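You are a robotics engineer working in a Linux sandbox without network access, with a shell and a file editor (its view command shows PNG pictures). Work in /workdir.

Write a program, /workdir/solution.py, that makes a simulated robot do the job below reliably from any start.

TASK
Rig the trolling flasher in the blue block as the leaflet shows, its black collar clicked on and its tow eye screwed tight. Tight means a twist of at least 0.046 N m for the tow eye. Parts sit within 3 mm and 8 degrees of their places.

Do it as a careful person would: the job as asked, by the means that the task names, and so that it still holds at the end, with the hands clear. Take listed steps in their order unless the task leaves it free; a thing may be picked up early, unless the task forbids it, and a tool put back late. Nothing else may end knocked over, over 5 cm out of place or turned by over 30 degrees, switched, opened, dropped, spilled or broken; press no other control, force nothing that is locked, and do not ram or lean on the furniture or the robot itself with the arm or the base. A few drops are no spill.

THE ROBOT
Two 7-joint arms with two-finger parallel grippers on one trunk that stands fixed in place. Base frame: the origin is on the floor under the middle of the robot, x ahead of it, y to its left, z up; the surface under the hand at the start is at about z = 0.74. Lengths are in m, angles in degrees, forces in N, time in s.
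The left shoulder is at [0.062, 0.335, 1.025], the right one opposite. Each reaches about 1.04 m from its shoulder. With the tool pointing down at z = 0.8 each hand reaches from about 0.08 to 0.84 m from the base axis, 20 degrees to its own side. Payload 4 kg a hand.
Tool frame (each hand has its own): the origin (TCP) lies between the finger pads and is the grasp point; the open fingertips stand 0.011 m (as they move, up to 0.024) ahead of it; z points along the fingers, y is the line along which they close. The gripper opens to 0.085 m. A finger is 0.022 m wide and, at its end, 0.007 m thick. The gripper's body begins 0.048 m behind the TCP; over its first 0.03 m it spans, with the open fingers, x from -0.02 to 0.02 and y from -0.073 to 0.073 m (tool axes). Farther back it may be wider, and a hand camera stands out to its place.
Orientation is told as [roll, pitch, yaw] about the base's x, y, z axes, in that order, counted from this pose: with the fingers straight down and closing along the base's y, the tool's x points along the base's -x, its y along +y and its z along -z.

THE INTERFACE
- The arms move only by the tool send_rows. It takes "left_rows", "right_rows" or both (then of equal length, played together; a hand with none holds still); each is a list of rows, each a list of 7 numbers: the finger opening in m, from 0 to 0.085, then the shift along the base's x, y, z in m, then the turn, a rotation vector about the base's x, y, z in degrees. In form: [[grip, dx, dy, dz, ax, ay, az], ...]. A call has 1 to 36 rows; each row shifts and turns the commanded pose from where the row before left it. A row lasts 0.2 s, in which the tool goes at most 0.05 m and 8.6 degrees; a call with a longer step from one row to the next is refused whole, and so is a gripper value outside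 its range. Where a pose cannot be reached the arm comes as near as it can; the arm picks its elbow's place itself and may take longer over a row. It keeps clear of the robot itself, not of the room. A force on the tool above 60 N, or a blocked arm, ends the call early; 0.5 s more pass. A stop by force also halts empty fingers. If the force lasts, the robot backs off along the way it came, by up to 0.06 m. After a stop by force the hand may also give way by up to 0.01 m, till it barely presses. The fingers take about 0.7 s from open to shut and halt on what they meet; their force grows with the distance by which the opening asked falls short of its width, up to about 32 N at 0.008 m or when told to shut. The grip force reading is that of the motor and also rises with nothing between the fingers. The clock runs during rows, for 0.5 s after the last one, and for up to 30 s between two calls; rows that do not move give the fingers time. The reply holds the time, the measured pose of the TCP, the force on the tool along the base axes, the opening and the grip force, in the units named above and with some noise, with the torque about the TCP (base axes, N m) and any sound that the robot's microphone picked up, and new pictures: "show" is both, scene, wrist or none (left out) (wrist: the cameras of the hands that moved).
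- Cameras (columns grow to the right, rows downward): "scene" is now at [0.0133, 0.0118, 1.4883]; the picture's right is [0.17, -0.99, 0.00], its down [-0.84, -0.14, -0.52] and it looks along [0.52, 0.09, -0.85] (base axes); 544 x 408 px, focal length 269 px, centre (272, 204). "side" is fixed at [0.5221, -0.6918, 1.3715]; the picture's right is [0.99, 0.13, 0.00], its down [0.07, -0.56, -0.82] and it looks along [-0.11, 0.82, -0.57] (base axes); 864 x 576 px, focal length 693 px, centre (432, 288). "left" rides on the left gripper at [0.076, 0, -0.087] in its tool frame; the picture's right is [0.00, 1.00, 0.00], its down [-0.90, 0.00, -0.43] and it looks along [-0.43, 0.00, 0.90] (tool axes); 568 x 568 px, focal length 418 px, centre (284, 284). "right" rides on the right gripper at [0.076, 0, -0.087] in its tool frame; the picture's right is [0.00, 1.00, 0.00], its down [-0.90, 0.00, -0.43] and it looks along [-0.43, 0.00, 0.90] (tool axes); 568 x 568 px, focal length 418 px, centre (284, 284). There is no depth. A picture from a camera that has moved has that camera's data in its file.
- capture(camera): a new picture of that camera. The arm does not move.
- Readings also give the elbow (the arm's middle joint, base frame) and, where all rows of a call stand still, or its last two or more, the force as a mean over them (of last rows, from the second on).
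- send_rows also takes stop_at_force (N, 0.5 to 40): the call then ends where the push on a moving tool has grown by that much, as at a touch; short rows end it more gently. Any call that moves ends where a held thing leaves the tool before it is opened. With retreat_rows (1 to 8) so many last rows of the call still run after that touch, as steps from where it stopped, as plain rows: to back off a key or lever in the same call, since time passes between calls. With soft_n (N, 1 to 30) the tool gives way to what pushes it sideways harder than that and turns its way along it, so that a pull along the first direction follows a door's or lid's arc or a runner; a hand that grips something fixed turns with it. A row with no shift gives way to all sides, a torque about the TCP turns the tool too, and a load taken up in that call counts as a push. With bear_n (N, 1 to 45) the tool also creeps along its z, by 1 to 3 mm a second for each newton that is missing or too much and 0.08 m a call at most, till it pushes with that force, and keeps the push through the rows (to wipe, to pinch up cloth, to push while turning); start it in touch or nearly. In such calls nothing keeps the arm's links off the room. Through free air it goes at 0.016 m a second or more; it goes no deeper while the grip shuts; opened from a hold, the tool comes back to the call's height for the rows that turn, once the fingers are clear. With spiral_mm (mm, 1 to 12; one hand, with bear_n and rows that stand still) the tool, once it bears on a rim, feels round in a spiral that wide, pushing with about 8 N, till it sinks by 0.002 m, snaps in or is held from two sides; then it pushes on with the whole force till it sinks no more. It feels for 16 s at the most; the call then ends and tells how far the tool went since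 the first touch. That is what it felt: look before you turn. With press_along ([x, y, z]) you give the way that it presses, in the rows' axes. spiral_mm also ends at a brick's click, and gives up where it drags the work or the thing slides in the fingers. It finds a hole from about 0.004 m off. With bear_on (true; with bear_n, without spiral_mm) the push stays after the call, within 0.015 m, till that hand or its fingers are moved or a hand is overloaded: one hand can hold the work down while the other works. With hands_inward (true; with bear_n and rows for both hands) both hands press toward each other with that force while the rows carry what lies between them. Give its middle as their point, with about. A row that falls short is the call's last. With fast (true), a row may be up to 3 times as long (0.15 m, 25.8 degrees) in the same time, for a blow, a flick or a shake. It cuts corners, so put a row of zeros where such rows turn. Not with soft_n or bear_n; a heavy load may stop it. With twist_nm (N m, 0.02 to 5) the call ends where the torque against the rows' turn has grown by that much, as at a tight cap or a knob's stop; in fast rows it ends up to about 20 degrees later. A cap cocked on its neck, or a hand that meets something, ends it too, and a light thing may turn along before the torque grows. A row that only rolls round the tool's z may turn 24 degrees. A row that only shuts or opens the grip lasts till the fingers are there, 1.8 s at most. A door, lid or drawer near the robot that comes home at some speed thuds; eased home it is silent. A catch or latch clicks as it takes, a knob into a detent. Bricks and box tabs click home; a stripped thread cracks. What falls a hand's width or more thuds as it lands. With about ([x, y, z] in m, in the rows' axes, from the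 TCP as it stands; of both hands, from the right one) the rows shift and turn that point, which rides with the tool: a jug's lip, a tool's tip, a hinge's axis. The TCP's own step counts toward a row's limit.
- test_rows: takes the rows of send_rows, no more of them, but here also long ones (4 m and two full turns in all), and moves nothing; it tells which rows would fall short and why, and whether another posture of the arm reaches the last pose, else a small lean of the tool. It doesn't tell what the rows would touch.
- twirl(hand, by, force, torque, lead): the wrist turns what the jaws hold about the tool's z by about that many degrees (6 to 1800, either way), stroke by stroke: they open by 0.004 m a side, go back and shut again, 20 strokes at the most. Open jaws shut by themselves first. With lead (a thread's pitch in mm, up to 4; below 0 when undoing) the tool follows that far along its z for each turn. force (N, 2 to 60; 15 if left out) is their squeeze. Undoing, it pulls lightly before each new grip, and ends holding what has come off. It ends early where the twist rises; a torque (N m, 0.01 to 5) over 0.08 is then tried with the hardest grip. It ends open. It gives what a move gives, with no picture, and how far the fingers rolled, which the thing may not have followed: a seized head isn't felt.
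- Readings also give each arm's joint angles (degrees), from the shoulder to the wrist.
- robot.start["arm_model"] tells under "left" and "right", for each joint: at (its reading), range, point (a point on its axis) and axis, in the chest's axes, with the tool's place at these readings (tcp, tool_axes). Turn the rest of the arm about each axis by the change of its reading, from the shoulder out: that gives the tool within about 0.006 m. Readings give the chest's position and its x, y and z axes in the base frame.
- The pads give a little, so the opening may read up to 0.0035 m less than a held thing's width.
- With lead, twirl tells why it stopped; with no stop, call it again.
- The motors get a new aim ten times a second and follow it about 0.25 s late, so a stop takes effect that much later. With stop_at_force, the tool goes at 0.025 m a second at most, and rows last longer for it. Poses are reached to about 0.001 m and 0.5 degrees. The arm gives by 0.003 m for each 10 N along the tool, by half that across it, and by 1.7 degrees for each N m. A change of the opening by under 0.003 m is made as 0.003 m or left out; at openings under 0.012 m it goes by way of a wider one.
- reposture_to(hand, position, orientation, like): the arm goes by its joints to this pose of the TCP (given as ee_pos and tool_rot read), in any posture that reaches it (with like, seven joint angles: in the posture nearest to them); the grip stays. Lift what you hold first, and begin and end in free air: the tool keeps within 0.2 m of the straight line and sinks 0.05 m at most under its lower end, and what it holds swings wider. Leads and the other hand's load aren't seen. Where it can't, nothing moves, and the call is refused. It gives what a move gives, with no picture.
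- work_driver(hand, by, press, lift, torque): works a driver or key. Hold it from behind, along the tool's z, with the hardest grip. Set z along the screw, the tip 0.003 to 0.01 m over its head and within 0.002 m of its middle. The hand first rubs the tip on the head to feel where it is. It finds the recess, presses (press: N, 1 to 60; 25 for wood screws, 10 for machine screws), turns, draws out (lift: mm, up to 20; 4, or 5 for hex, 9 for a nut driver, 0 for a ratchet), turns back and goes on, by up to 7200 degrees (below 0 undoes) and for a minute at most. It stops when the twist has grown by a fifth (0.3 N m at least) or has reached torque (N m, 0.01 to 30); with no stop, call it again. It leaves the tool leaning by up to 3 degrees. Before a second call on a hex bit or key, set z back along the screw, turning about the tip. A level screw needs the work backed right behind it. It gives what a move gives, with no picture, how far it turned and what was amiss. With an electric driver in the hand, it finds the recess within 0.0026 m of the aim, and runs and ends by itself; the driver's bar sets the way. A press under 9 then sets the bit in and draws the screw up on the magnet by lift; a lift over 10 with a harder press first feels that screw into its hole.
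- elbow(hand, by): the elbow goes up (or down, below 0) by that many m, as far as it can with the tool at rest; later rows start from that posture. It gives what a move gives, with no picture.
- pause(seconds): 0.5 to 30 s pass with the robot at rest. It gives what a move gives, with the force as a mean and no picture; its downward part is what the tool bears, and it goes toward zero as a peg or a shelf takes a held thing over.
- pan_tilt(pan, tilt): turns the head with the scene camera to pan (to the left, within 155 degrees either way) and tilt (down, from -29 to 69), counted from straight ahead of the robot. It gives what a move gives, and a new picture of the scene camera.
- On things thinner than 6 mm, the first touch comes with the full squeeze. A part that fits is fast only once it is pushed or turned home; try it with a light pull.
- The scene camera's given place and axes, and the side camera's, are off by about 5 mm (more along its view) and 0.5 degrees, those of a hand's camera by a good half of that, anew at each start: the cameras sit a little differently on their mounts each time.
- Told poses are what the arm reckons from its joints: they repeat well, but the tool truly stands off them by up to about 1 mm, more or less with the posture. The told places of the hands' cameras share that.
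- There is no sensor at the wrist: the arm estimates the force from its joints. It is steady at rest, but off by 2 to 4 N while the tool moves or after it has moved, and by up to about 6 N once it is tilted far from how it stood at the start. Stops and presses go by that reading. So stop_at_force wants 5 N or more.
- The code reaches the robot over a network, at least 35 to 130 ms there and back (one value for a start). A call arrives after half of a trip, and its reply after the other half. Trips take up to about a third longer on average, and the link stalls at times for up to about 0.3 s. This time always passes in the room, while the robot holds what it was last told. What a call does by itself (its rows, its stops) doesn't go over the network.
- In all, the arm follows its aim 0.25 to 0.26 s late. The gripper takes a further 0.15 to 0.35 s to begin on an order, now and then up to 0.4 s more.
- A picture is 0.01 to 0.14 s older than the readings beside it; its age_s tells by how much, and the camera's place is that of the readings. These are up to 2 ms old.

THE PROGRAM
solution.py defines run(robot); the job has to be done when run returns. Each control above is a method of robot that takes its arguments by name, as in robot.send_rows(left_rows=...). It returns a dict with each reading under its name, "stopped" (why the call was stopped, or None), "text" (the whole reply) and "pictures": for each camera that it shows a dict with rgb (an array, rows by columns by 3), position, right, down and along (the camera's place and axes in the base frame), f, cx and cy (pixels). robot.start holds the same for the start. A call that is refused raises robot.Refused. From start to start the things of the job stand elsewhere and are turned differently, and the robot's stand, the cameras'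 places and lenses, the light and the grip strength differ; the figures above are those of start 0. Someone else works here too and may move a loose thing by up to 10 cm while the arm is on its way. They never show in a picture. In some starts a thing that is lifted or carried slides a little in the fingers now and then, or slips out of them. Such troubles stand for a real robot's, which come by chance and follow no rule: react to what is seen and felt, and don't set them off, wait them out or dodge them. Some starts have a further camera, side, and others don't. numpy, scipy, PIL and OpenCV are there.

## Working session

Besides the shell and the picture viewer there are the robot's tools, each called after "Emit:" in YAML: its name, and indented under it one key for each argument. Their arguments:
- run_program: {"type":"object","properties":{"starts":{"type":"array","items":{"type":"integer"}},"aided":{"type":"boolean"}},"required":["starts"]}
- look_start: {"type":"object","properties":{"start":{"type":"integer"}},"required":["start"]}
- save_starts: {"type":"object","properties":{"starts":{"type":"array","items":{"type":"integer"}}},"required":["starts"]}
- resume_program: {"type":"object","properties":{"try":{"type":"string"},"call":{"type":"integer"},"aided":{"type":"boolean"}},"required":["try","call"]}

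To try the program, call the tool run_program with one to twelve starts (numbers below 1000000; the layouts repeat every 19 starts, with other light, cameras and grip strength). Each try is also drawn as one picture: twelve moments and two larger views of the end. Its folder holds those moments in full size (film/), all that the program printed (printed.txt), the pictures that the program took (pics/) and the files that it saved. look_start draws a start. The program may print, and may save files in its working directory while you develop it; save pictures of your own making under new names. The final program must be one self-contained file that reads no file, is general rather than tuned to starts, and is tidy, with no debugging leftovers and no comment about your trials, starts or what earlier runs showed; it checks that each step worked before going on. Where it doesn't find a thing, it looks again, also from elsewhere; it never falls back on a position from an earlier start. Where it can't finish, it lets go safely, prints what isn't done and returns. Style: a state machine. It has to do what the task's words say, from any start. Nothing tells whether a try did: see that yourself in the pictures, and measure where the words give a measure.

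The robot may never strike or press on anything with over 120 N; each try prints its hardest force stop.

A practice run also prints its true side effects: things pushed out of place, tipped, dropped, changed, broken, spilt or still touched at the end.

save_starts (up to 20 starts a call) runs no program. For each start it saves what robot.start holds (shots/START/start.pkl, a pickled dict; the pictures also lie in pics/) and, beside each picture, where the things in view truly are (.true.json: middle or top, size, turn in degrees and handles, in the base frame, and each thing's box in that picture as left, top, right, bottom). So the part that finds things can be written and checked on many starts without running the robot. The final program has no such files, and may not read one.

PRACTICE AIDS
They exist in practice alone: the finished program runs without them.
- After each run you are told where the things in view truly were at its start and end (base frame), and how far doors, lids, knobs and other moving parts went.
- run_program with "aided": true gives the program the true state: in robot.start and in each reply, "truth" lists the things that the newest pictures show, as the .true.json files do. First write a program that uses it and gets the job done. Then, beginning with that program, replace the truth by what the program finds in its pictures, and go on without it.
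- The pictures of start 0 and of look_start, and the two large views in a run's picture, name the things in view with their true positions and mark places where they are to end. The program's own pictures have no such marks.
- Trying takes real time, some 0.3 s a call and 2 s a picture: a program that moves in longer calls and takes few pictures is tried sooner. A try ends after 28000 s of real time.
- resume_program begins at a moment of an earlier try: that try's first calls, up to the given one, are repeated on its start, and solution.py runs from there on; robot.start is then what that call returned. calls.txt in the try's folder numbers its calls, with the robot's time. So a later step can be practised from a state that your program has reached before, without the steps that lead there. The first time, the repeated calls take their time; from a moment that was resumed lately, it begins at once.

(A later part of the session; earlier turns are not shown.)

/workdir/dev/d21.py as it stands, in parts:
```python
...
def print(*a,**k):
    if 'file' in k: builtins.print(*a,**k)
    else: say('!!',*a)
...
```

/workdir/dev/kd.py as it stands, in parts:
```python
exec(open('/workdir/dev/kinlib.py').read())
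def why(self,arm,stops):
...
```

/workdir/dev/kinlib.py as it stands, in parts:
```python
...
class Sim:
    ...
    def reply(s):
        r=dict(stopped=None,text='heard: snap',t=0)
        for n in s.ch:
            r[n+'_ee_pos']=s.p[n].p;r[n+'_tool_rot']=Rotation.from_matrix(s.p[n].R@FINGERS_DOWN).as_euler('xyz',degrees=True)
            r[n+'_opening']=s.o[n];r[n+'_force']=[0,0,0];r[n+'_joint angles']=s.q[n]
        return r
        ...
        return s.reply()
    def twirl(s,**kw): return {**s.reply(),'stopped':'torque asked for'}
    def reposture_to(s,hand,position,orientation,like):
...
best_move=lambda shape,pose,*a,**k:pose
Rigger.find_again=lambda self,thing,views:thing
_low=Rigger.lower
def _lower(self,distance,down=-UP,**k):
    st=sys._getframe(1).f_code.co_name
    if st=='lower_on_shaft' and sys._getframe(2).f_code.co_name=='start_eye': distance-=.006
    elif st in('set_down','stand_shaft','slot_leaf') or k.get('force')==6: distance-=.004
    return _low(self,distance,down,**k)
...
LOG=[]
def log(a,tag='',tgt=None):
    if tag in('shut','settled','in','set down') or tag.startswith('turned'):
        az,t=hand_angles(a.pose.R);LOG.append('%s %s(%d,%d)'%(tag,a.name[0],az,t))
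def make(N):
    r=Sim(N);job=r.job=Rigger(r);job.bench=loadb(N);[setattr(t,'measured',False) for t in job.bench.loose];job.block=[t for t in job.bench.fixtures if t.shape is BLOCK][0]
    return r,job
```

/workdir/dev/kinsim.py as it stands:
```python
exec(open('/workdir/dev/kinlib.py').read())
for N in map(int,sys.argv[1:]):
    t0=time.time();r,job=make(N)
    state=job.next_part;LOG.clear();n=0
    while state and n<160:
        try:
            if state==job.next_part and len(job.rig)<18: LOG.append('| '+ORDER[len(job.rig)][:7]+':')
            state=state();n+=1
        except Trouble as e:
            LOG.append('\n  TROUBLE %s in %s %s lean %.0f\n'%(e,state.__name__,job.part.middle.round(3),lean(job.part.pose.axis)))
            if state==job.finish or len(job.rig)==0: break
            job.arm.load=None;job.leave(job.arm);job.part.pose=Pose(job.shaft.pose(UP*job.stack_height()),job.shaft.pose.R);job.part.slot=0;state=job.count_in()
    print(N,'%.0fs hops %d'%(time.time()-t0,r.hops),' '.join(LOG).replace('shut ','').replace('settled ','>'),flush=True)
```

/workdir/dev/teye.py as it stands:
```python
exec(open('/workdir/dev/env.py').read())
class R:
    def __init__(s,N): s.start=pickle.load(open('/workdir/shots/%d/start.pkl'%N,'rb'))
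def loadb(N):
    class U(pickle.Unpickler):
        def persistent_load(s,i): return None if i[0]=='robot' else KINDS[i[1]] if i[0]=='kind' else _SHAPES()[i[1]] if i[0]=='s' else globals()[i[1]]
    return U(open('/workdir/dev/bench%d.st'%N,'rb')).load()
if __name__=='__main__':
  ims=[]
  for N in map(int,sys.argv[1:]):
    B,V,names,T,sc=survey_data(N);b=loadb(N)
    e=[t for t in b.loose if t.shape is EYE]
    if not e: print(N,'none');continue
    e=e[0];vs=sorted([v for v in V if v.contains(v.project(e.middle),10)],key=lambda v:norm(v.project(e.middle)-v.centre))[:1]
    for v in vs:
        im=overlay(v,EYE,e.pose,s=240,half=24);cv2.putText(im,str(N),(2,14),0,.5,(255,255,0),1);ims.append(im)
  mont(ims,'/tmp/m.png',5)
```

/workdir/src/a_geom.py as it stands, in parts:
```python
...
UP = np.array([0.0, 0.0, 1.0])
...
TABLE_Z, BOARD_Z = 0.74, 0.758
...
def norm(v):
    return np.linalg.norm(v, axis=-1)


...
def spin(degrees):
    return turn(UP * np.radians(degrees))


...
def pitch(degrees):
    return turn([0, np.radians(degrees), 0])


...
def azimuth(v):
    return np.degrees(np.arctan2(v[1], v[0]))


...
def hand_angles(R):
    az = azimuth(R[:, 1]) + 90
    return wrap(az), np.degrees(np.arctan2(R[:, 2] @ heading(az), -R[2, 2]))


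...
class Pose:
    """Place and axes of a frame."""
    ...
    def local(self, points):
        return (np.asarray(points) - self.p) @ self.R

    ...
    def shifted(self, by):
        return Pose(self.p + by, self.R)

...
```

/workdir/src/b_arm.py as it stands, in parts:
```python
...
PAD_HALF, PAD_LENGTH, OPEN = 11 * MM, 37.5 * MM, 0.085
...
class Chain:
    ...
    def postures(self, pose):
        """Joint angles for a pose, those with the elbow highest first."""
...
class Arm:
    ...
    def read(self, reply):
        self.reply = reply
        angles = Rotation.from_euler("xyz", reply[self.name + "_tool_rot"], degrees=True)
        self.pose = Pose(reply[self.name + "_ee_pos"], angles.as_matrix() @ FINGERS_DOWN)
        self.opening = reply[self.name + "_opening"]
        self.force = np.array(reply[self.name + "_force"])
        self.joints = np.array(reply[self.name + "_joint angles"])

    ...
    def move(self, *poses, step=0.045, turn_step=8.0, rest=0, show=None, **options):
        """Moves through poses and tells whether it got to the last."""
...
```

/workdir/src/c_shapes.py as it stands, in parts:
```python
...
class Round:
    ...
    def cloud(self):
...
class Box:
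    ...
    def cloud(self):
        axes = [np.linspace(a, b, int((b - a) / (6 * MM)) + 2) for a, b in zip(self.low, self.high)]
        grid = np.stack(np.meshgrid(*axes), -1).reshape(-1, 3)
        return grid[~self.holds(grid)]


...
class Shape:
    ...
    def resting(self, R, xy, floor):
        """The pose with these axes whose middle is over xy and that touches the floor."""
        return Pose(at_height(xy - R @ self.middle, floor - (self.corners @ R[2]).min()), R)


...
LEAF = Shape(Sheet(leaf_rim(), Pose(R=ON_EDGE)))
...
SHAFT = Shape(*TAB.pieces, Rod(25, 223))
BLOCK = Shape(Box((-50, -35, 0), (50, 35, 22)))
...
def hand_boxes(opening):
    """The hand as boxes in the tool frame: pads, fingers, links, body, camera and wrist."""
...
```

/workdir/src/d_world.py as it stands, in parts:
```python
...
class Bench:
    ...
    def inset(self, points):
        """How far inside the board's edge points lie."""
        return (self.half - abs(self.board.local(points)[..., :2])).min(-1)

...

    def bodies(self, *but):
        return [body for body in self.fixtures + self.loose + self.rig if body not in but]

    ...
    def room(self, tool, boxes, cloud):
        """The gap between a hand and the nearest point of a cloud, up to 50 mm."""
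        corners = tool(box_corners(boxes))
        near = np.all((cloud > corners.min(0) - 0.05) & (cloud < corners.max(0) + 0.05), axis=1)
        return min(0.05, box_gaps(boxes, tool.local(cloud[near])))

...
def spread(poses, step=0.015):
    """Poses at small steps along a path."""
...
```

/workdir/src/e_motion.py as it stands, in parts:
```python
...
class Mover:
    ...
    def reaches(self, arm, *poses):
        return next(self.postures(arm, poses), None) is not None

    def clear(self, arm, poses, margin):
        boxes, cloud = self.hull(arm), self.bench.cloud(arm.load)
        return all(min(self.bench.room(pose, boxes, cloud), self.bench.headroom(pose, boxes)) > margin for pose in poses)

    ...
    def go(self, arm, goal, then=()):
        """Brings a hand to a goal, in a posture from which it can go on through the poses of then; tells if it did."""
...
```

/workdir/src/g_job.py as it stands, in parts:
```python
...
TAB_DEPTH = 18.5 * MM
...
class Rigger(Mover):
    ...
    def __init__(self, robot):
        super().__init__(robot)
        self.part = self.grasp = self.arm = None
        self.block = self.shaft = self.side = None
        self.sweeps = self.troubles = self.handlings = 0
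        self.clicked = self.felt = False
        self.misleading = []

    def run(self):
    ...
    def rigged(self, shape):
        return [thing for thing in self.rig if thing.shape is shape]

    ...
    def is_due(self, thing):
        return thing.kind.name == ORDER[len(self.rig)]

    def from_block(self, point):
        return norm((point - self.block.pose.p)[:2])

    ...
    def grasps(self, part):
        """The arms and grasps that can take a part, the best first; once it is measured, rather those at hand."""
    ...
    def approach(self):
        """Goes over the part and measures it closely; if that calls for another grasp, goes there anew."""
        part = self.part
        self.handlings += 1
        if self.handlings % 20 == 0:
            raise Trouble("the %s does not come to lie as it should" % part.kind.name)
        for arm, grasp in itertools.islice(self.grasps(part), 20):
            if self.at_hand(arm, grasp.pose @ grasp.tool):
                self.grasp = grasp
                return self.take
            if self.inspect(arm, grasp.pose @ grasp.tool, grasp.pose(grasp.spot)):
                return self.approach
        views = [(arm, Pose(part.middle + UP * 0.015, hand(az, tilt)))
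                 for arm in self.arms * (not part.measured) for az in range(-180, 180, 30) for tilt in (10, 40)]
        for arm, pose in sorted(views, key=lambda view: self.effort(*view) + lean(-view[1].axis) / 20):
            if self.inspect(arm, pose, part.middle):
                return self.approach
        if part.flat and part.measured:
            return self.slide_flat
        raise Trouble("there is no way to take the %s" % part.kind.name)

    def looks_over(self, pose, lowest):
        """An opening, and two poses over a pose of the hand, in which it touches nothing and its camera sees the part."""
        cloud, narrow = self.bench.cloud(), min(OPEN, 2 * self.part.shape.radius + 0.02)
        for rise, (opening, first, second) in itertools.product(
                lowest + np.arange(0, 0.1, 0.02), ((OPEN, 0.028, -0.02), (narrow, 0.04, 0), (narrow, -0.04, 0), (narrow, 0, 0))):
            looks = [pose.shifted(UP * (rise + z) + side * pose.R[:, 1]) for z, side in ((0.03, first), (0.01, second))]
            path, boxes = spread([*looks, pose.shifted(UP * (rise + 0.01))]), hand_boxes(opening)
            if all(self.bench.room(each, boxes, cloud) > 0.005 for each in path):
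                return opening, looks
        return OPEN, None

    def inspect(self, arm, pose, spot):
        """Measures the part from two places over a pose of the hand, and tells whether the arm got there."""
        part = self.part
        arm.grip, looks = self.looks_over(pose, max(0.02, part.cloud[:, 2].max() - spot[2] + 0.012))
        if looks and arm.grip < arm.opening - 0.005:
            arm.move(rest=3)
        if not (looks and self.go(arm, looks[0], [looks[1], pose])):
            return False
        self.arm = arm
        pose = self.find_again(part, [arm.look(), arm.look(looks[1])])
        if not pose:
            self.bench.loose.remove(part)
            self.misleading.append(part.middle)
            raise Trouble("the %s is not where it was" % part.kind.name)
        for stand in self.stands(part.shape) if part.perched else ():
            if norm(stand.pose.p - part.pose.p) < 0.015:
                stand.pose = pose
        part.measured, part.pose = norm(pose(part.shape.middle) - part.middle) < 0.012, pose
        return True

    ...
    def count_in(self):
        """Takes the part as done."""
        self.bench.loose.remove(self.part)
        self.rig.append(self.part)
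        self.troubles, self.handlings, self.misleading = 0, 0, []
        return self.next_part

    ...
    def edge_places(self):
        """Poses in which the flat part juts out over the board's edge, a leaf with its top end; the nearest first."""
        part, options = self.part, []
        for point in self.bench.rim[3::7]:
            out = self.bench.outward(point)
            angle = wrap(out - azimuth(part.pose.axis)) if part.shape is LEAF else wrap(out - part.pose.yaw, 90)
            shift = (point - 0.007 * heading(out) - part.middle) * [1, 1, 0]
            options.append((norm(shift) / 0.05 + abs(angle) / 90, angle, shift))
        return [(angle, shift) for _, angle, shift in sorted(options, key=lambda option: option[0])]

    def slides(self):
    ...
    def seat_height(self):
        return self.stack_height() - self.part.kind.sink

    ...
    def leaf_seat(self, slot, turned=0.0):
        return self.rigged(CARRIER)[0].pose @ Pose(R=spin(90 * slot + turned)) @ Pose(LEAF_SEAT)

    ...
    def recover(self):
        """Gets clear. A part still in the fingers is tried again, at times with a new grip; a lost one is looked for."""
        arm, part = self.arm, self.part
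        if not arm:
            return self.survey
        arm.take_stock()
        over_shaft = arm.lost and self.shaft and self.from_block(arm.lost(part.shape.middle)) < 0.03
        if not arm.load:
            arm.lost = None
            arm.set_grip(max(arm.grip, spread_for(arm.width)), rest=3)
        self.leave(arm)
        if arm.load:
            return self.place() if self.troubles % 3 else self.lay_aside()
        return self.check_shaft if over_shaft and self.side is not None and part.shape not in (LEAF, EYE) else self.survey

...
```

```bash
cd /workdir; python3 - <<'E'
def sub(f,a,b,n=1):
    s=open(f).read();assert s.count(a)>=1,(f,a);open(f,'w').write(s.replace(a,b) if n==0 else s.replace(a,b,n))
f='src/g_job.py'
sub('src/d_world.py','''    def bodies(self, *but):''','''    def forget(self, thing):
        self.loose = [each for each in self.loose if each is not thing]

    def bodies(self, *but):''')
sub(f,"self.bench.loose.remove(","self.bench.forget(",0)
sub(f,'''        if not arm.load:
            arm.lost = None
''','''        if arm.lost:
            self.bench.forget(part)
        if not arm.load:
            arm.lost = None
''')
E
(python3 dev/tsurvey.py 0 1 2 3 4 5 6 7 8 9 > /tmp/f1.txt 2>&1 &) ; timeout 560 python3 dev/tsurvey.py 10 11 12 13 14 15 16 17 18 > /tmp/f2.txt 2>&1; sleep 40; cat /tmp/f1.txt /tmp/f2.txt
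```

```text
== 0 True 25 0.47 0.74 0.85 0.77 0.74 0.67 0.84 0.83 0.75 0.72 0.83 0.79 0.79 0.81 0.70 0.69 0.59 0.63 0.80 0.81 | 
leaflet       q 0.43 [ 0.677 -0.009  0.768] lean 0 yaw 4 
== 1 True 27 0.43 0.71 0.80 0.76 0.85 0.70 0.78 0.72 0.73 0.66 0.78 0.78 0.84 0.69 0.66 0.71 0.59 0.63 0.71 0.82 | 
leaflet       q 0.43 [0.665 0.099 0.769] lean 0 yaw -2 
== 2 True 28 0.43 0.79 0.88 0.78 0.75 0.79 0.86 0.85 0.74 0.72 0.80 0.75 0.83 0.80 0.76 0.66 0.69 0.61 0.78 0.75 | 
== 3 True 27 0.45 0.75 0.85 0.79 0.84 0.72 0.85 0.85 0.74 0.70 0.83 0.79 0.85 0.74 0.77 0.71 0.63 0.58 0.75 0.83 | 
== 4 True 26 0.51 0.75 0.83 0.79 0.75 0.77 0.86 0.90 0.76 0.73 0.80 0.75 0.86 0.78 0.73 0.70 0.64 0.70 0.53 0.82 | 
== 5 True 28 0.49 0.76 0.86 0.78 0.79 0.70 0.82 0.91 0.76 0.75 0.83 0.75 0.83 0.78 0.71 0.64 0.71 0.62 0.64 0.89 | 
leaflet       q 0.44 [ 0.626 -0.007  0.768] lean 0 yaw 1 
== 6 True 30 0.44 0.76 0.80 0.78 0.76 0.70 0.87 0.67 0.73 0.67 0.81 0.64 0.76 0.69 0.68 0.66 0.70 0.64 0.75 0.78 | 
== 7 True 29 0.50 0.75 0.86 0.77 0.73 0.76 0.90 0.86 0.71 0.69 0.76 0.71 0.80 0.73 0.69 0.64 0.69 0.65 0.70 0.76 | 
== 8 True 27 0.45 0.74 0.89 0.79 0.82 0.78 0.82 0.75 0.73 0.71 0.79 0.70 0.84 0.69 0.69 0.73 0.74 0.69 0.82 0.84 | 
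== 9 True 23 0.50 0.74 0.82 0.77 0.77 0.64 0.85 0.84 0.72 0.71 0.81 0.74 0.77 0.76 0.72 0.69 0.70 0.69 0.78 0.83 | 
leaflet       q 0.41 [0.671 0.013 0.77 ] lean 0 yaw -2 
== 10 True 25 0.41 0.75 0.83 0.79 0.72 0.70 0.87 0.86 0.75 0.75 0.82 0.77 0.84 0.77 0.72 0.73 0.65 0.63 0.79 0.88 | 
== 11 True 27 0.49 0.73 0.83 0.78 0.73 0.70 0.86 0.92 0.75 0.71 0.80 0.73 0.83 0.73 0.68 0.63 0.60 0.52 0.57 0.90 | 
== 12 True 29 0.46 0.73 0.79 0.79 0.69 0.61 0.80 0.87 0.73 0.67 0.80 0.70 0.76 0.73 0.73 0.67 0.62 0.58 0.71 0.86 | 
== 13 True 27 0.50 0.73 0.82 0.79 0.75 0.74 0.83 0.82 0.72 0.75 0.82 0.78 0.72 0.72 0.68 0.74 0.66 0.68 0.78 0.78 | 
== 14 True 26 0.51 0.77 0.88 0.81 0.77 0.74 0.86 0.85 0.73 0.68 0.84 0.70 0.84 0.72 0.74 0.73 0.71 0.73 0.74 0.83 | 
leaflet       q 0.43 [ 0.727 -0.159  0.769] lean 0 yaw 1 
== 15 True 29 0.43 0.77 0.87 0.81 0.74 0.70 0.90 0.85 0.76 0.70 0.85 0.73 0.77 0.76 0.73 0.75 0.72 0.70 0.78 0.90 | 
== 16 True 30 0.50 0.75 0.78 0.78 0.79 0.68 0.90 0.86 0.71 0.73 0.82 0.69 0.70 0.73 0.69 0.73 0.69 0.56 0.77 0.80 | 
leaflet       q 0.40 [0.655 0.084 0.768] lean 0 yaw 5 
== 17 True 29 0.40 0.76 0.84 0.82 0.81 0.73 0.88 0.90 0.76 0.75 0.80 0.77 0.75 0.79 0.72 0.68 0.70 0.61 0.77 0.85 | 
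== 18 True 27 0.51 0.74 0.87 0.76 0.77 0.60 0.84 0.85 0.72 0.73 0.80 0.67 0.74 0.75 0.75 0.67 0.72 0.66 0.78 0.87 | 
```

```bash
cd /workdir; python3 - <<'E'
s=open('dev/kinlib.py').read()
s=s.replace("Rigger.find_again=lambda self,thing,views:thing","Rigger.find_again=lambda self,thing,views:thing.pose\npresence=lambda *a:1\nRigger.check_rim_hold=lambda *a:None")
s=s.replace("distance-=.006","distance-=.009").replace("elif st in('set_down'","elif st=='put_back': distance-=.002\n    elif st in('set_down'")
s=s.replace("    def twirl(s","    def pause(s,**kw): return s.reply()\n    def twirl(s")
s=s.replace("tag in('shut','settled','in','set down') or tag.startswith('turned')","tag in('shut','settled','in','set down','touch') or tag.startswith(('turned','back'))")
open('dev/kinlib.py','w').write(s)
E
cat > dev/kinflat.py <<'E'
"""kinflat.py leaf|star|shaft seeds... : planner test for a dropped flat part"""
exec(open('/workdir/dev/kinlib.py').read())
what=sys.argv[1]
def forward(job,n):
    while len(job.rig)<n:
        due=sorted([t for t in job.bench.loose if job.is_due(t)],key=lambda t:-job.from_block(t.middle))[0];job.part=due
        if due.shape is SHAFT: due.pose=Pose(job.block.pose(UP*(BLOCK.height-TAB_DEPTH)),job.block.pose.R);job.shaft=due
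        elif due.shape is LEAF: due.slot=len(job.rigged(LEAF));due.pose=job.leaf_seat(due.slot)
        else: due.pose=Pose(job.shaft.pose(UP*job.seat_height()),job.block.pose.R)
        job.count_in()
for seed in map(int,sys.argv[2:]):
    rng=np.random.default_rng(seed);t0=time.time();r,job=make(seed%19);b=job.bench
    forward(job,{'leaf':9+int(rng.integers(4)),'star':4,'shaft':0}[what]);n0=len(job.rig)
    part=sorted([t for t in b.loose if job.is_due(t)],key=lambda t:-job.from_block(t.middle))[0];src=part.middle;part.fallen=True
    while True:
        s=rng.uniform(0,1)**2;xy=src*(1-s)+job.block.pose.p*s+np.r_[rng.normal(0,.04,2),0]
        R={'leaf':spin(rng.uniform(0,360))@pitch(90)@spin(rng.choice([90,-90])),'star':spin(rng.uniform(0,90)),'shaft':spin(rng.normal(-90,25))@pitch(91)@spin(rng.uniform(0,180))}[what]
        part.pose=part.shape.resting(R,xy,BOARD_Z);c=b.cloud(part);c=c[c[:,2]<BOARD_Z+.008]
        if b.inset(xy)>.012 and cKDTree(c[:,:2]).query(part.cloud[:,:2])[0].min()>.004 and job.from_block(xy)>.07: break
    LOG.clear();LOG.append('%s n=%d at %s az %d:'%(what,n0,b.board.local(xy)[:2].round(2),azimuth(part.pose.axis)))
    if what=='leaf': LOG.append('label' if part.pose.R[2,1]>0 else 'plain')
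    job.part=part;state=job.approach;n=0;job.arm=job.arms[0]
    while len(job.rig)==n0 and n<60:
        try:
            nm=state.__name__;t1=time.time();state=state();n+=1
            if nm=='slide_flat': LOG.append('-> %s (%.0fs)'%(b.board.local(part.middle)[:2].round(2),time.time()-t1))
        except Trouble as e:
            LOG.append('\n   TROUBLE %s in %s'%(e,state.__name__));break
    print(seed,'%.0fs'%(time.time()-t0),' '.join(LOG).replace('settled ','>'),'' if len(job.rig)>n0 else 'FAIL',flush=True)
E
(timeout 500 python3 dev/kinflat.py star 0 1 2 3 4 5 6 7 8 9 > /tmp/f1.txt 2>&1 &) ; timeout 500 python3 dev/kinflat.py leaf 0 1 2 3 4 5 6 7 8 9 10 11 > /tmp/f2.txt 2>&1; cat /tmp/f1.txt /tmp/f2.txt
```

```text
0 5s star n=4 at [0.13 0.35] az 0: touch l(-29,0) -> [0.14 0.34] (1s) shut l(0,34) back 0.0 l(60,34) shut l(60,51) >l(0,52) 
1 9s star n=4 at [0.06 0.2 ] az 0: touch r(60,24) -> [-0.14  0.22] (4s) shut l(179,35) back 0.0 l(30,35) shut l(-59,52) >l(0,52) 
2 5s star n=4 at [0.04 0.17] az 0: touch r(60,24) -> [-0.14  0.17] (1s) shut r(0,34) back 0.0 r(90,34) shut l(-89,52) >l(-90,51) 
3 5s star n=4 at [0.1 0.1] az 0: touch r(0,0) -> [0.14 0.09] (1s) shut r(0,34) back 0.0 r(90,34) shut r(0,51) >r(89,51) 
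4 4s star n=4 at [0.12 0.24] az 0: touch r(90,24) -> [0.14 0.23] (1s) shut r(0,34) back 0.0 r(89,34) shut l(-90,52) >l(-89,52) 
5 5s star n=4 at [0.12 0.3 ] az 0: touch l(-59,0) -> [0.14 0.3 ] (0s) shut l(0,34) back 0.0 l(60,35) shut l(60,52) >l(-90,52) 
6 6s star n=4 at [-0.05  0.25] az 0: touch r(89,24) -> [-0.14  0.26] (1s) shut l(179,35) back 0.0 l(-59,35) shut r(30,51) >r(89,52) 
7 5s star n=4 at [0.02 0.12] az 0: touch r(60,0) -> [-0.14  0.13] (2s) shut r(179,35) back 0.0 r(89,35) shut l(-90,51) >l(-89,51) 
8 3s star n=4 at [0.11 0.32] az 0: touch l(0,0) -> [0.14 0.32] (0s) shut l(0,34) back 0.0 l(-89,35) shut l(-89,52) >l(-90,51) 
9 4s star n=4 at [-0.01  0.29] az 0: touch l(0,0) -> [-0.02  0.37] (1s) shut l(-89,35) back 0.0 l(-29,35) shut l(60,51) >l(0,51) 
0 5s leaf n=12 at [ 0.01 -0.16] az 0: label touch r(-89,0) -> [-0.14 -0.16] (3s) shut r(179,-12) back -0.0 r(90,77) shut r(-179,-7) in r(0,-7) 
1 2s leaf n=10 at [-0.07 -0.09] az -165: plain touch r(104,0) -> [-0.14 -0.08] (0s) shut r(179,-13) back -0.0 r(89,76) shut r(0,-8) in r(-90,-7) 
2 21s leaf n=12 at [ 0.05 -0.13] az 54: plain touch r(-35,0) -> [-0.14 -0.12] (3s) touch r(89,0) -> [-0.14 -0.12] (0s) touch r(89,0) -> [-0.14 -0.12] (0s) touch r(89,0) -> [-0.14 -0.12] (0s) touch r(89,0) -> [-0.14 -0.12] (0s) touch r(89,0) -> [-0.14 -0.12] (0s) touch r(89,0) -> [-0.14 -0.12] (0s) touch r(89,0) -> [-0.14 -0.12] (0s) touch r(89,0) -> [-0.14 -0.12] (0s) 
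   TROUBLE the leaf does not come to lie as it should in approach FAIL
3 4s leaf n=12 at [ 0.13 -0.18] az 106: label touch r(16,0) -> [ 0.14 -0.33] (3s) shut r(0,-13) back -0.0 r(87,77) shut r(177,-7) in r(0,-7) 
4 41s leaf n=11 at [ 0.  -0.1] az 96: plain touch l(6,24) -> [-0.05 -0.12] (21s) touch l(-173,0) -> [-0.14  0.15] (11s) touch l(-89,0) -> [-0.14  0.15] (0s) touch l(-89,0) -> [-0.14  0.15] (0s) touch l(-89,0) -> [-0.14  0.15] (0s) touch l(-89,0) -> [-0.14  0.15] (0s) touch l(-89,0) -> [-0.14  0.15] (0s) touch l(-89,0) -> [-0.14  0.15] (0s) touch l(-89,0) -> [-0.14  0.15] (0s) 
   TROUBLE the leaf does not come to lie as it should in approach FAIL
5 3s leaf n=11 at [ 0.03 -0.18] az -72: plain touch r(17,0) -> [ 0.03 -0.37] (2s) shut r(-90,-20) back -0.0 r(90,69) shut r(0,-8) in r(-90,-7) turned -15 r(-105,-7) 
6 1s leaf n=10 at [-0.03 -0.25] az -117: plain touch r(-27,0) -> [-0.03 -0.37] (0s) shut r(-90,-13) back -0.0 r(85,76) shut r(-4,-8) in r(0,-7) 
7 1s leaf n=12 at [ 0.01 -0.27] az -123: plain touch r(-33,0) -> [ 0.01 -0.37] (0s) shut r(-90,-20) back -0.0 r(89,69) shut r(0,-8) in r(0,-7) 
8 3s leaf n=11 at [ 0.13 -0.2 ] az 92: label touch r(-177,0) -> [ 0.14 -0.35] (2s) shut r(0,-13) back -0.0 r(88,76) shut r(178,-7) in r(0,-8) 
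9 2s leaf n=10 at [ 0.13 -0.27] az -93: label touch r(-3,0) -> [ 0.13 -0.37] (1s) shut r(-89,-12) back -0.0 r(85,76) shut r(175,-7) in r(-89,-7) 
10 5s leaf n=12 at [ 0.   -0.19] az -33: plain touch r(56,0) -> [-0.14 -0.14] (4s) shut r(-179,-13) back -0.0 r(87,76) shut r(-2,-8) in r(0,-7) 
11 9s leaf n=9 at [ 0.   -0.21] az 113: label touch r(23,0) -> [-0.14  0.05] (7s) shut r(179,-12) back -0.0 r(90,77) shut r(-179,-7) in r(89,-7) 
```

```bash
cd /workdir; cat > /tmp/t5.py <<'E'
import sys
sys.argv=['','leaf',sys.argv[1]]
exec(open('/workdir/dev/kinflat.py').read())
part.measured=True
for arm,g in itertools.islice(job.grasps(part),3):
    pose=g.pose@g.tool;print(arm.name,np.round(hand_angles(pose.R)),pose.p)
    op,looks=job.looks_over(pose,.02);print(op,looks and [l.p for l in looks])
    print([q.round() for q in job.postures(arm,[pose.shifted(UP*.08),pose])],[q.round() for q in arm.chain.postures(looks[0])],job.reaches(arm,*looks,pose), job.go(arm,looks[0],[looks[1],pose]))
print(arm.chain.limits)
E
python3 /tmp/t5.py 2 | tail -17;python3 /tmp/t5.py 4 | tail -17 | head -6
```

```text
2 19s leaf n=12 at [ 0.05 -0.13] az 54: plain touch r(-35,0) -> [-0.14 -0.12] (3s) touch r(89,0) -> [-0.14 -0.12] (0s) touch r(89,0) -> [-0.14 -0.12] (0s) touch r(89,0) -> [-0.14 -0.12] (0s) touch r(89,0) -> [-0.14 -0.12] (0s) touch r(89,0) -> [-0.14 -0.12] (0s) touch r(89,0) -> [-0.14 -0.12] (0s) touch r(89,0) -> [-0.14 -0.12] (0s) touch r(89,0) -> [-0.14 -0.12] (0s) 
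   TROUBLE the leaf does not come to lie as it should in approach FAIL
right [180. -13.] [ 0.3177 -0.1606  0.7745]
0.085 [array([ 0.3177, -0.1326,  0.8245]), array([ 0.3176, -0.1806,  0.8045])]
[array([  5.,  20., -45., 136.,  53.,  31.,  86.])] [array([ 46.,  21.,   0., 136.,  36.,  16., 100.]), array([ 62.,  22.,  20., 137.,   7.,  13., 129.]), array([ 30.,  23., -20., 136.,  53.,  22.,  82.]), array([ 12.,  29., -45., 135.,  67.,  33.,  68.])] False False
right [180. -13.] [ 0.3157 -0.1606  0.7745]
0.085 [array([ 0.3157, -0.1326,  0.8245]), array([ 0.3156, -0.1806,  0.8045])]
[array([  6.,  20., -45., 136.,  52.,  30.,  86.])] [array([ 46.,  21.,   0., 137.,  36.,  16., 100.]), array([ 62.,  22.,  20., 137.,   8.,  13., 128.]), array([ 31.,  23., -20., 136.,  53.,  22.,  82.]), array([ 12.,  29., -45., 135.,  67.,  33.,  67.])] False False
[[-175.  175.]
 [-126.  126.]
 [-175.  175.]
 [   2.  145.]
 [-175.  175.]
 [-117.  117.]
 [-175.  175.]]
4 40s leaf n=11 at [ 0.  -0.1] az 96: plain touch l(6,24) -> [-0.05 -0.12] (21s) touch l(-173,0) -> [-0.14  0.15] (10s) touch l(-89,0) -> [-0.14  0.15] (0s) touch l(-89,0) -> [-0.14  0.15] (0s) touch l(-89,0) -> [-0.14  0.15] (0s) touch l(-89,0) -> [-0.14  0.15] (0s) touch l(-89,0) -> [-0.14  0.15] (0s) touch l(-89,0) -> [-0.14  0.15] (0s) touch l(-89,0) -> [-0.14  0.15] (0s) 
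   TROUBLE the leaf does not come to lie as it should in approach FAIL
right [-180.  -13.] [0.2177 0.0633 0.7745]
0.085 [array([0.2177, 0.0913, 0.8245]), array([0.2177, 0.0433, 0.8045])]
[array([ 47.,  37., -45., 110.,  50.,  53.,  60.])] [array([ 78.,  34.,   0., 108.,  21.,  37.,  85.]), array([ 92.,  35.,  20., 108.,   2.,  35., 103.]), array([ 64.,  36., -20., 107.,  38.,  43.,  71.]), array([108.,  40.,  45., 109., -25.,  38., 128.]), array([ 49.,  43., -45., 107.,  55.,  54.,  56.])] False False
[[-175.  175.]
```

```bash
cd /workdir; python3 - <<'E'
def sub(f,a,b,n=1):
    s=open(f).read();assert s.count(a)>=1,(f,a);open(f,'w').write(s.replace(a,b) if n==0 else s.replace(a,b,n))
def between(f,a,b,new):
    s=open(f).read();i=s.index(a);j=s.index(b,i) if b else len(s);open(f,'w').write(s[:i]+new+s[j:])
f='src/g_job.py'
between(f,'    def looks_over(','        self.arm = arm\n        pose = self.find_again','''    def looks_over(self, pose, lowest):
        """Openings, each with two poses over a pose of the hand, in which it touches nothing and its camera sees the part."""
        cloud, narrow = self.bench.cloud(), min(OPEN, 2 * self.part.shape.radius + 0.02)
        for rise, (opening, first, second) in itertools.product(
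                lowest + np.arange(0, 0.1, 0.02), ((OPEN, 0.028, -0.02), (narrow, 0.04, 0), (narrow, -0.04, 0), (narrow, 0, 0))):
            looks = [pose.shifted(UP * (rise + z) + side * pose.R[:, 1]) for z, side in ((0.03, first), (0.01, second))]
            path, boxes = spread([*looks, pose.shifted(UP * (rise + 0.01))]), hand_boxes(opening)
            if all(self.bench.room(each, boxes, cloud) > 0.005 for each in path):
                yield opening, looks

    def inspect(self, arm, pose, spot):
        """Measures the part from two places over a pose of the hand, and tells whether the arm got there."""
        part = self.part
        lowest = max(0.02, part.cloud[:, 2].max() - spot[2] + 0.012)
        for arm.grip, looks in itertools.islice(self.looks_over(pose, lowest), 3):
            if self.reaches(arm, *looks, pose):
                if arm.grip < arm.opening - 0.005:
                    arm.move(rest=3)
                if self.go(arm, looks[0], [looks[1], pose]):
                    break
        else:
            return False
''')
sub(f,'''            options.append((norm(shift) / 0.05 + abs(angle) / 90, angle, shift))
        return [(angle, shift) for _, angle, shift in sorted(options, key=lambda option: option[0])]
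''','''            if norm(shift) < 0.012 and abs(angle) < 8 and self.bench.inset(part.middle) < 0.011:
                self.useless.append(point)
            options.append((norm(shift) / 0.05 + abs(angle) / 90, point, angle, shift))
        return [(angle, shift) for _, point, angle, shift in sorted(options, key=lambda option: option[0])
                if all(norm(point - place) > 0.04 for place in self.useless)]
''')
sub(f,'''with its top end; the nearest first."""''','''with its top end; the nearest first.

        Where it already lies so, it has proved to be out of reach.
        """''')
sub(f,"        self.misleading = []\n","        self.misleading, self.useless = [], []\n")
sub(f,"self.troubles, self.handlings, self.misleading = 0, 0, []","self.troubles, self.handlings, self.misleading, self.useless = 0, 0, [], []")
E
(timeout 550 python3 dev/kinflat.py star $(seq 10 30) > /tmp/f1.txt 2>&1; timeout 200 python3 dev/kinflat.py shaft $(seq 0 11) >> /tmp/f1.txt 2>&1 &) ; timeout 400 python3 dev/kinflat.py leaf 2 4 $(seq 12 40) > /tmp/f2.txt 2>&1; cat /tmp/f1.txt /tmp/f2.txt | sed 's/touch //g; s/shut //g; s/back -*0.0/B/g' | cut -c1-200
```

```text
Still running in the background as job /tmp/bash_jobs.1000/178fafff64d4 (pid 22706).
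```

```bash
cd /workdir; cat /tmp/bash_jobs.1000/178fafff64d4/rc 2>/dev/null; cat /tmp/f1.txt /tmp/f2.txt | sed 's/touch //g; s/shut //g' | cut -c1-200; ps aux | grep python | head; wc -l src/*.py; git status --short | head -20
```

```text
10 5s star n=4 at [0.03 0.21] az 0: l(-59,0) -> [0.14 0.21] (1s) l(0,34) back 0.0 l(-29,35) l(60,51) >l(0,51) 
11 4s star n=4 at [0.1 0.2] az 0: r(60,24) -> [0.14 0.19] (0s) r(0,34) back 0.0 r(89,34) r(0,51) >r(89,52) 
12 5s star n=4 at [0.09 0.22] az 0: l(-89,0) -> [0.14 0.26] (1s) l(0,34) back 0.0 l(60,34) l(60,51) >l(-90,52) 
13 8s star n=4 at [-0.02  0.28] az 0: r(120,24) -> [-0.14  0.15] (5s) r(179,35) back 0.0 r(89,35) l(-90,51) >l(-90,52) 
14 340s star n=4 at [0.03 0.2 ] az 0: r(60,24) -> [0.01 0.24] (35s) r(60,24) -> [0.03 0.2 ] (39s) r(60,24) -> [0.01 0.24] (38s) r(60,24) -> [0.03 0.2 ] (38s) r(60,24) -> [0.01 0.24] (37s) r(60,24) -> 
   TROUBLE the disc star does not come to lie as it should in approach FAIL
15 4s star n=4 at [0.09 0.21] az 0: r(30,24) -> [0.14 0.21] (1s) l(0,34) back 0.0 l(0,35) l(-90,51) >l(-90,51) 
16 52s star n=4 at [0.06 0.23] az 0: l(0,0) -> [0.02 0.23] (42s) l(0,-24) -> [-0.14  0.15] (5s) l(179,34) back 0.0 l(59,34) l(59,51) >l(-90,52) 
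17 7s star n=4 at [0.1 0.2] az 0: l(-59,0) -> [0.14 0.19] (1s) l(0,34) back 0.0 l(-59,35) l(-59,52) >l(-89,51) 
18 8s star n=4 at [0.03 0.13] az 0: r(60,24) -> [-0.14  0.13] (3s) l(179,35) back 0.0 l(60,34) l(60,51) >l(-89,52) 
19 51s star n=4 at [0.05 0.23] az 0: l(-59,0) -> [0.09 0.23] (46s) l(-59,0) -> [0.14 0.23] (1s) l(0,34) back 0.0 l(60,34) l(60,51) >l(0,52) 
20 5s star n=4 at [-0.06  0.15] az 0: r(89,24) -> [-0.14  0.15] (1s) r(0,34) back 0.0 r(60,34) r(60,51) >r(0,52) 
21 5s star n=4 at [-0.02  0.25] az 0: r(89,24) -> [-0.14  0.26] (1s) l(179,35) back 0.0 l(-59,35) l(-59,52) >l(-90,51) 
22 5s star n=4 at [-0.02  0.19] az 0: l(0,0) -> [-0.14  0.2 ] (1s) r(0,34) back 0.0 r(90,34) r(0,51) >r(89,51) 
23 6s star n=4 at [0.03 0.19] az 0: r(60,24) -> [-0.14  0.24] (3s) r(-179,35) back 0.0 r(89,34) l(-90,52) >l(-89,52) 
24 8s star n=4 at [0.01 0.23] az 0: l(-59,-24) -> [-0.1   0.37] (4s) l(-90,35) back 0.0 l(60,35) l(60,52) >l(-90,52) 
25 7s star n=4 at [0.03 0.2 ] az 0: r(120,24) -> [-0.14  0.2 ] (3s) r(179,35) back 0.0 r(90,34) l(-89,52) >l(-90,51) 
26 6s star n=4 at [0.1  0.34] az 0: l(-59,0) -> [0.11 0.37] (1s) l(-90,35) back 0.0 l(59,35) l(59,52) >l(-89,51) 
0 1s shaft n=0 at [-0.09  0.03] az -106: r(-106,-32) 
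1 1s shaft n=0 at [-0.09  0.03] az -121: r(-121,-32) 
   TROUBLE row fails right [  63.   56.   42.  144. -161.   76.  147.] [ 0.4724 -0.0311  0.8334] in draw_back FAIL
2 2s shaft n=0 at [-0.08 -0.02] az -51: r(-51,-32) 
3 1s shaft n=0 at [-0.1   0.02] az -76: r(-76,-32) 
/workdir/src/f_grasp.py:23: RuntimeWarning: divide by zero encountered in scalar divide
  options.append((drop / MM + 4 * (miss / kind.rock) ** 2, pose.shifted(UP * (drop + 0.3 * MM)), stands))
4 1s shaft n=0 at [-0.07 -0.03] az -58: r(-58,-32) 
   TROUBLE there is no room to set the shaft down in set_down FAIL
5 2s shaft n=0 at [-0.07 -0.01] az -76: r(-76,-32) 
6 1s shaft n=0 at [-0.08 -0.06] az -80: r(-80,-32) 
   TROUBLE there is no room to set the shaft down in set_down FAIL
7 1s shaft n=0 at [-0.1  -0.07] az -33: r(-33,-32) 
   TROUBLE there is no room to set the shaft down in set_down FAIL
8 1s shaft n=0 at [-0.08 -0.04] az -52: r(-52,-32) 
9 1s shaft n=0 at [-0.1   0.04] az -79: r(-79,-32) 
10 1s shaft n=0 at [-0.11  0.01] az -117: l(-117,-32) 
11 0s shaft n=0 at [-0.09 -0.02] az -89: r(-89,-32) 
   TROUBLE there is no room to set the shaft down in set_down FAIL
2 5s leaf n=12 at [ 0.05 -0.13] az 54: plain r(-35,0) -> [-0.14 -0.12] (3s) r(179,-13) back -0.0 r(88,76) r(-1,-8) in r(0,-7) 
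4 36s leaf n=11 at [ 0.  -0.1] az 96: plain l(6,24) -> [-0.05 -0.12] (23s) l(-173,0) -> [-0.14  0.15] (11s) r(-179,-12) back -0.0 r(88,76) r(-1,-7) in r(0,-7) 
12 2s leaf n=11 at [-0.01 -0.16] az -159: label r(110,0) -> [-0.14 -0.16] (1s) r(179,-12) back -0.0 r(89,77) r(179,-8) in r(-90,-7) turned -15 r(-105,-7) 
13 15s leaf n=12 at [ 0.04 -0.13] az -177: plain r(-87,0) -> [-0.14 -0.04] (6s) r(89,0) -> [-0.14  0.11] (6s) r(179,-13) back -0.0 r(87,76) r(-2,-8) in r(0,-7) 
14 28s leaf n=9 at [ 0.03 -0.14] az 22: label r(-67,0) -> [ 0.01 -0.14] (17s) r(112,-24) -> [-0.1  -0.37] (10s) r(-90,-28) back -0.0 r(89,61) r(179,-7) in r(89,-8) 
15 9s leaf n=12 at [-0.01 -0.1 ] az -154: plain r(-64,0) -> [-0.01 -0.37] (8s) r(-90,-13) back -0.0 r(88,77) r(-1,-8) in r(0,-7) 
agent    22719  0.0  0.0   7696  3244 ?        S    06:27   0:00 timeout 400 python3 dev/kinflat.py leaf 2 4 12 13 14 15 16 17 18 19 20 21 22 23 24 25 26 27 28 29 30 31 32 33 34 35 36 37 38 39 40
agent    22748  0.0  0.0   4320  2684 ?        S    06:29   0:00 grep python
   135 src/a_geom.py
   329 src/b_arm.py
   332 src/c_shapes.py
   195 src/d_world.py
   301 src/e2_survey.py
   174 src/e_motion.py
   112 src/f_grasp.py
   891 src/g_job.py
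  2469 totalbash: git: command not found
```

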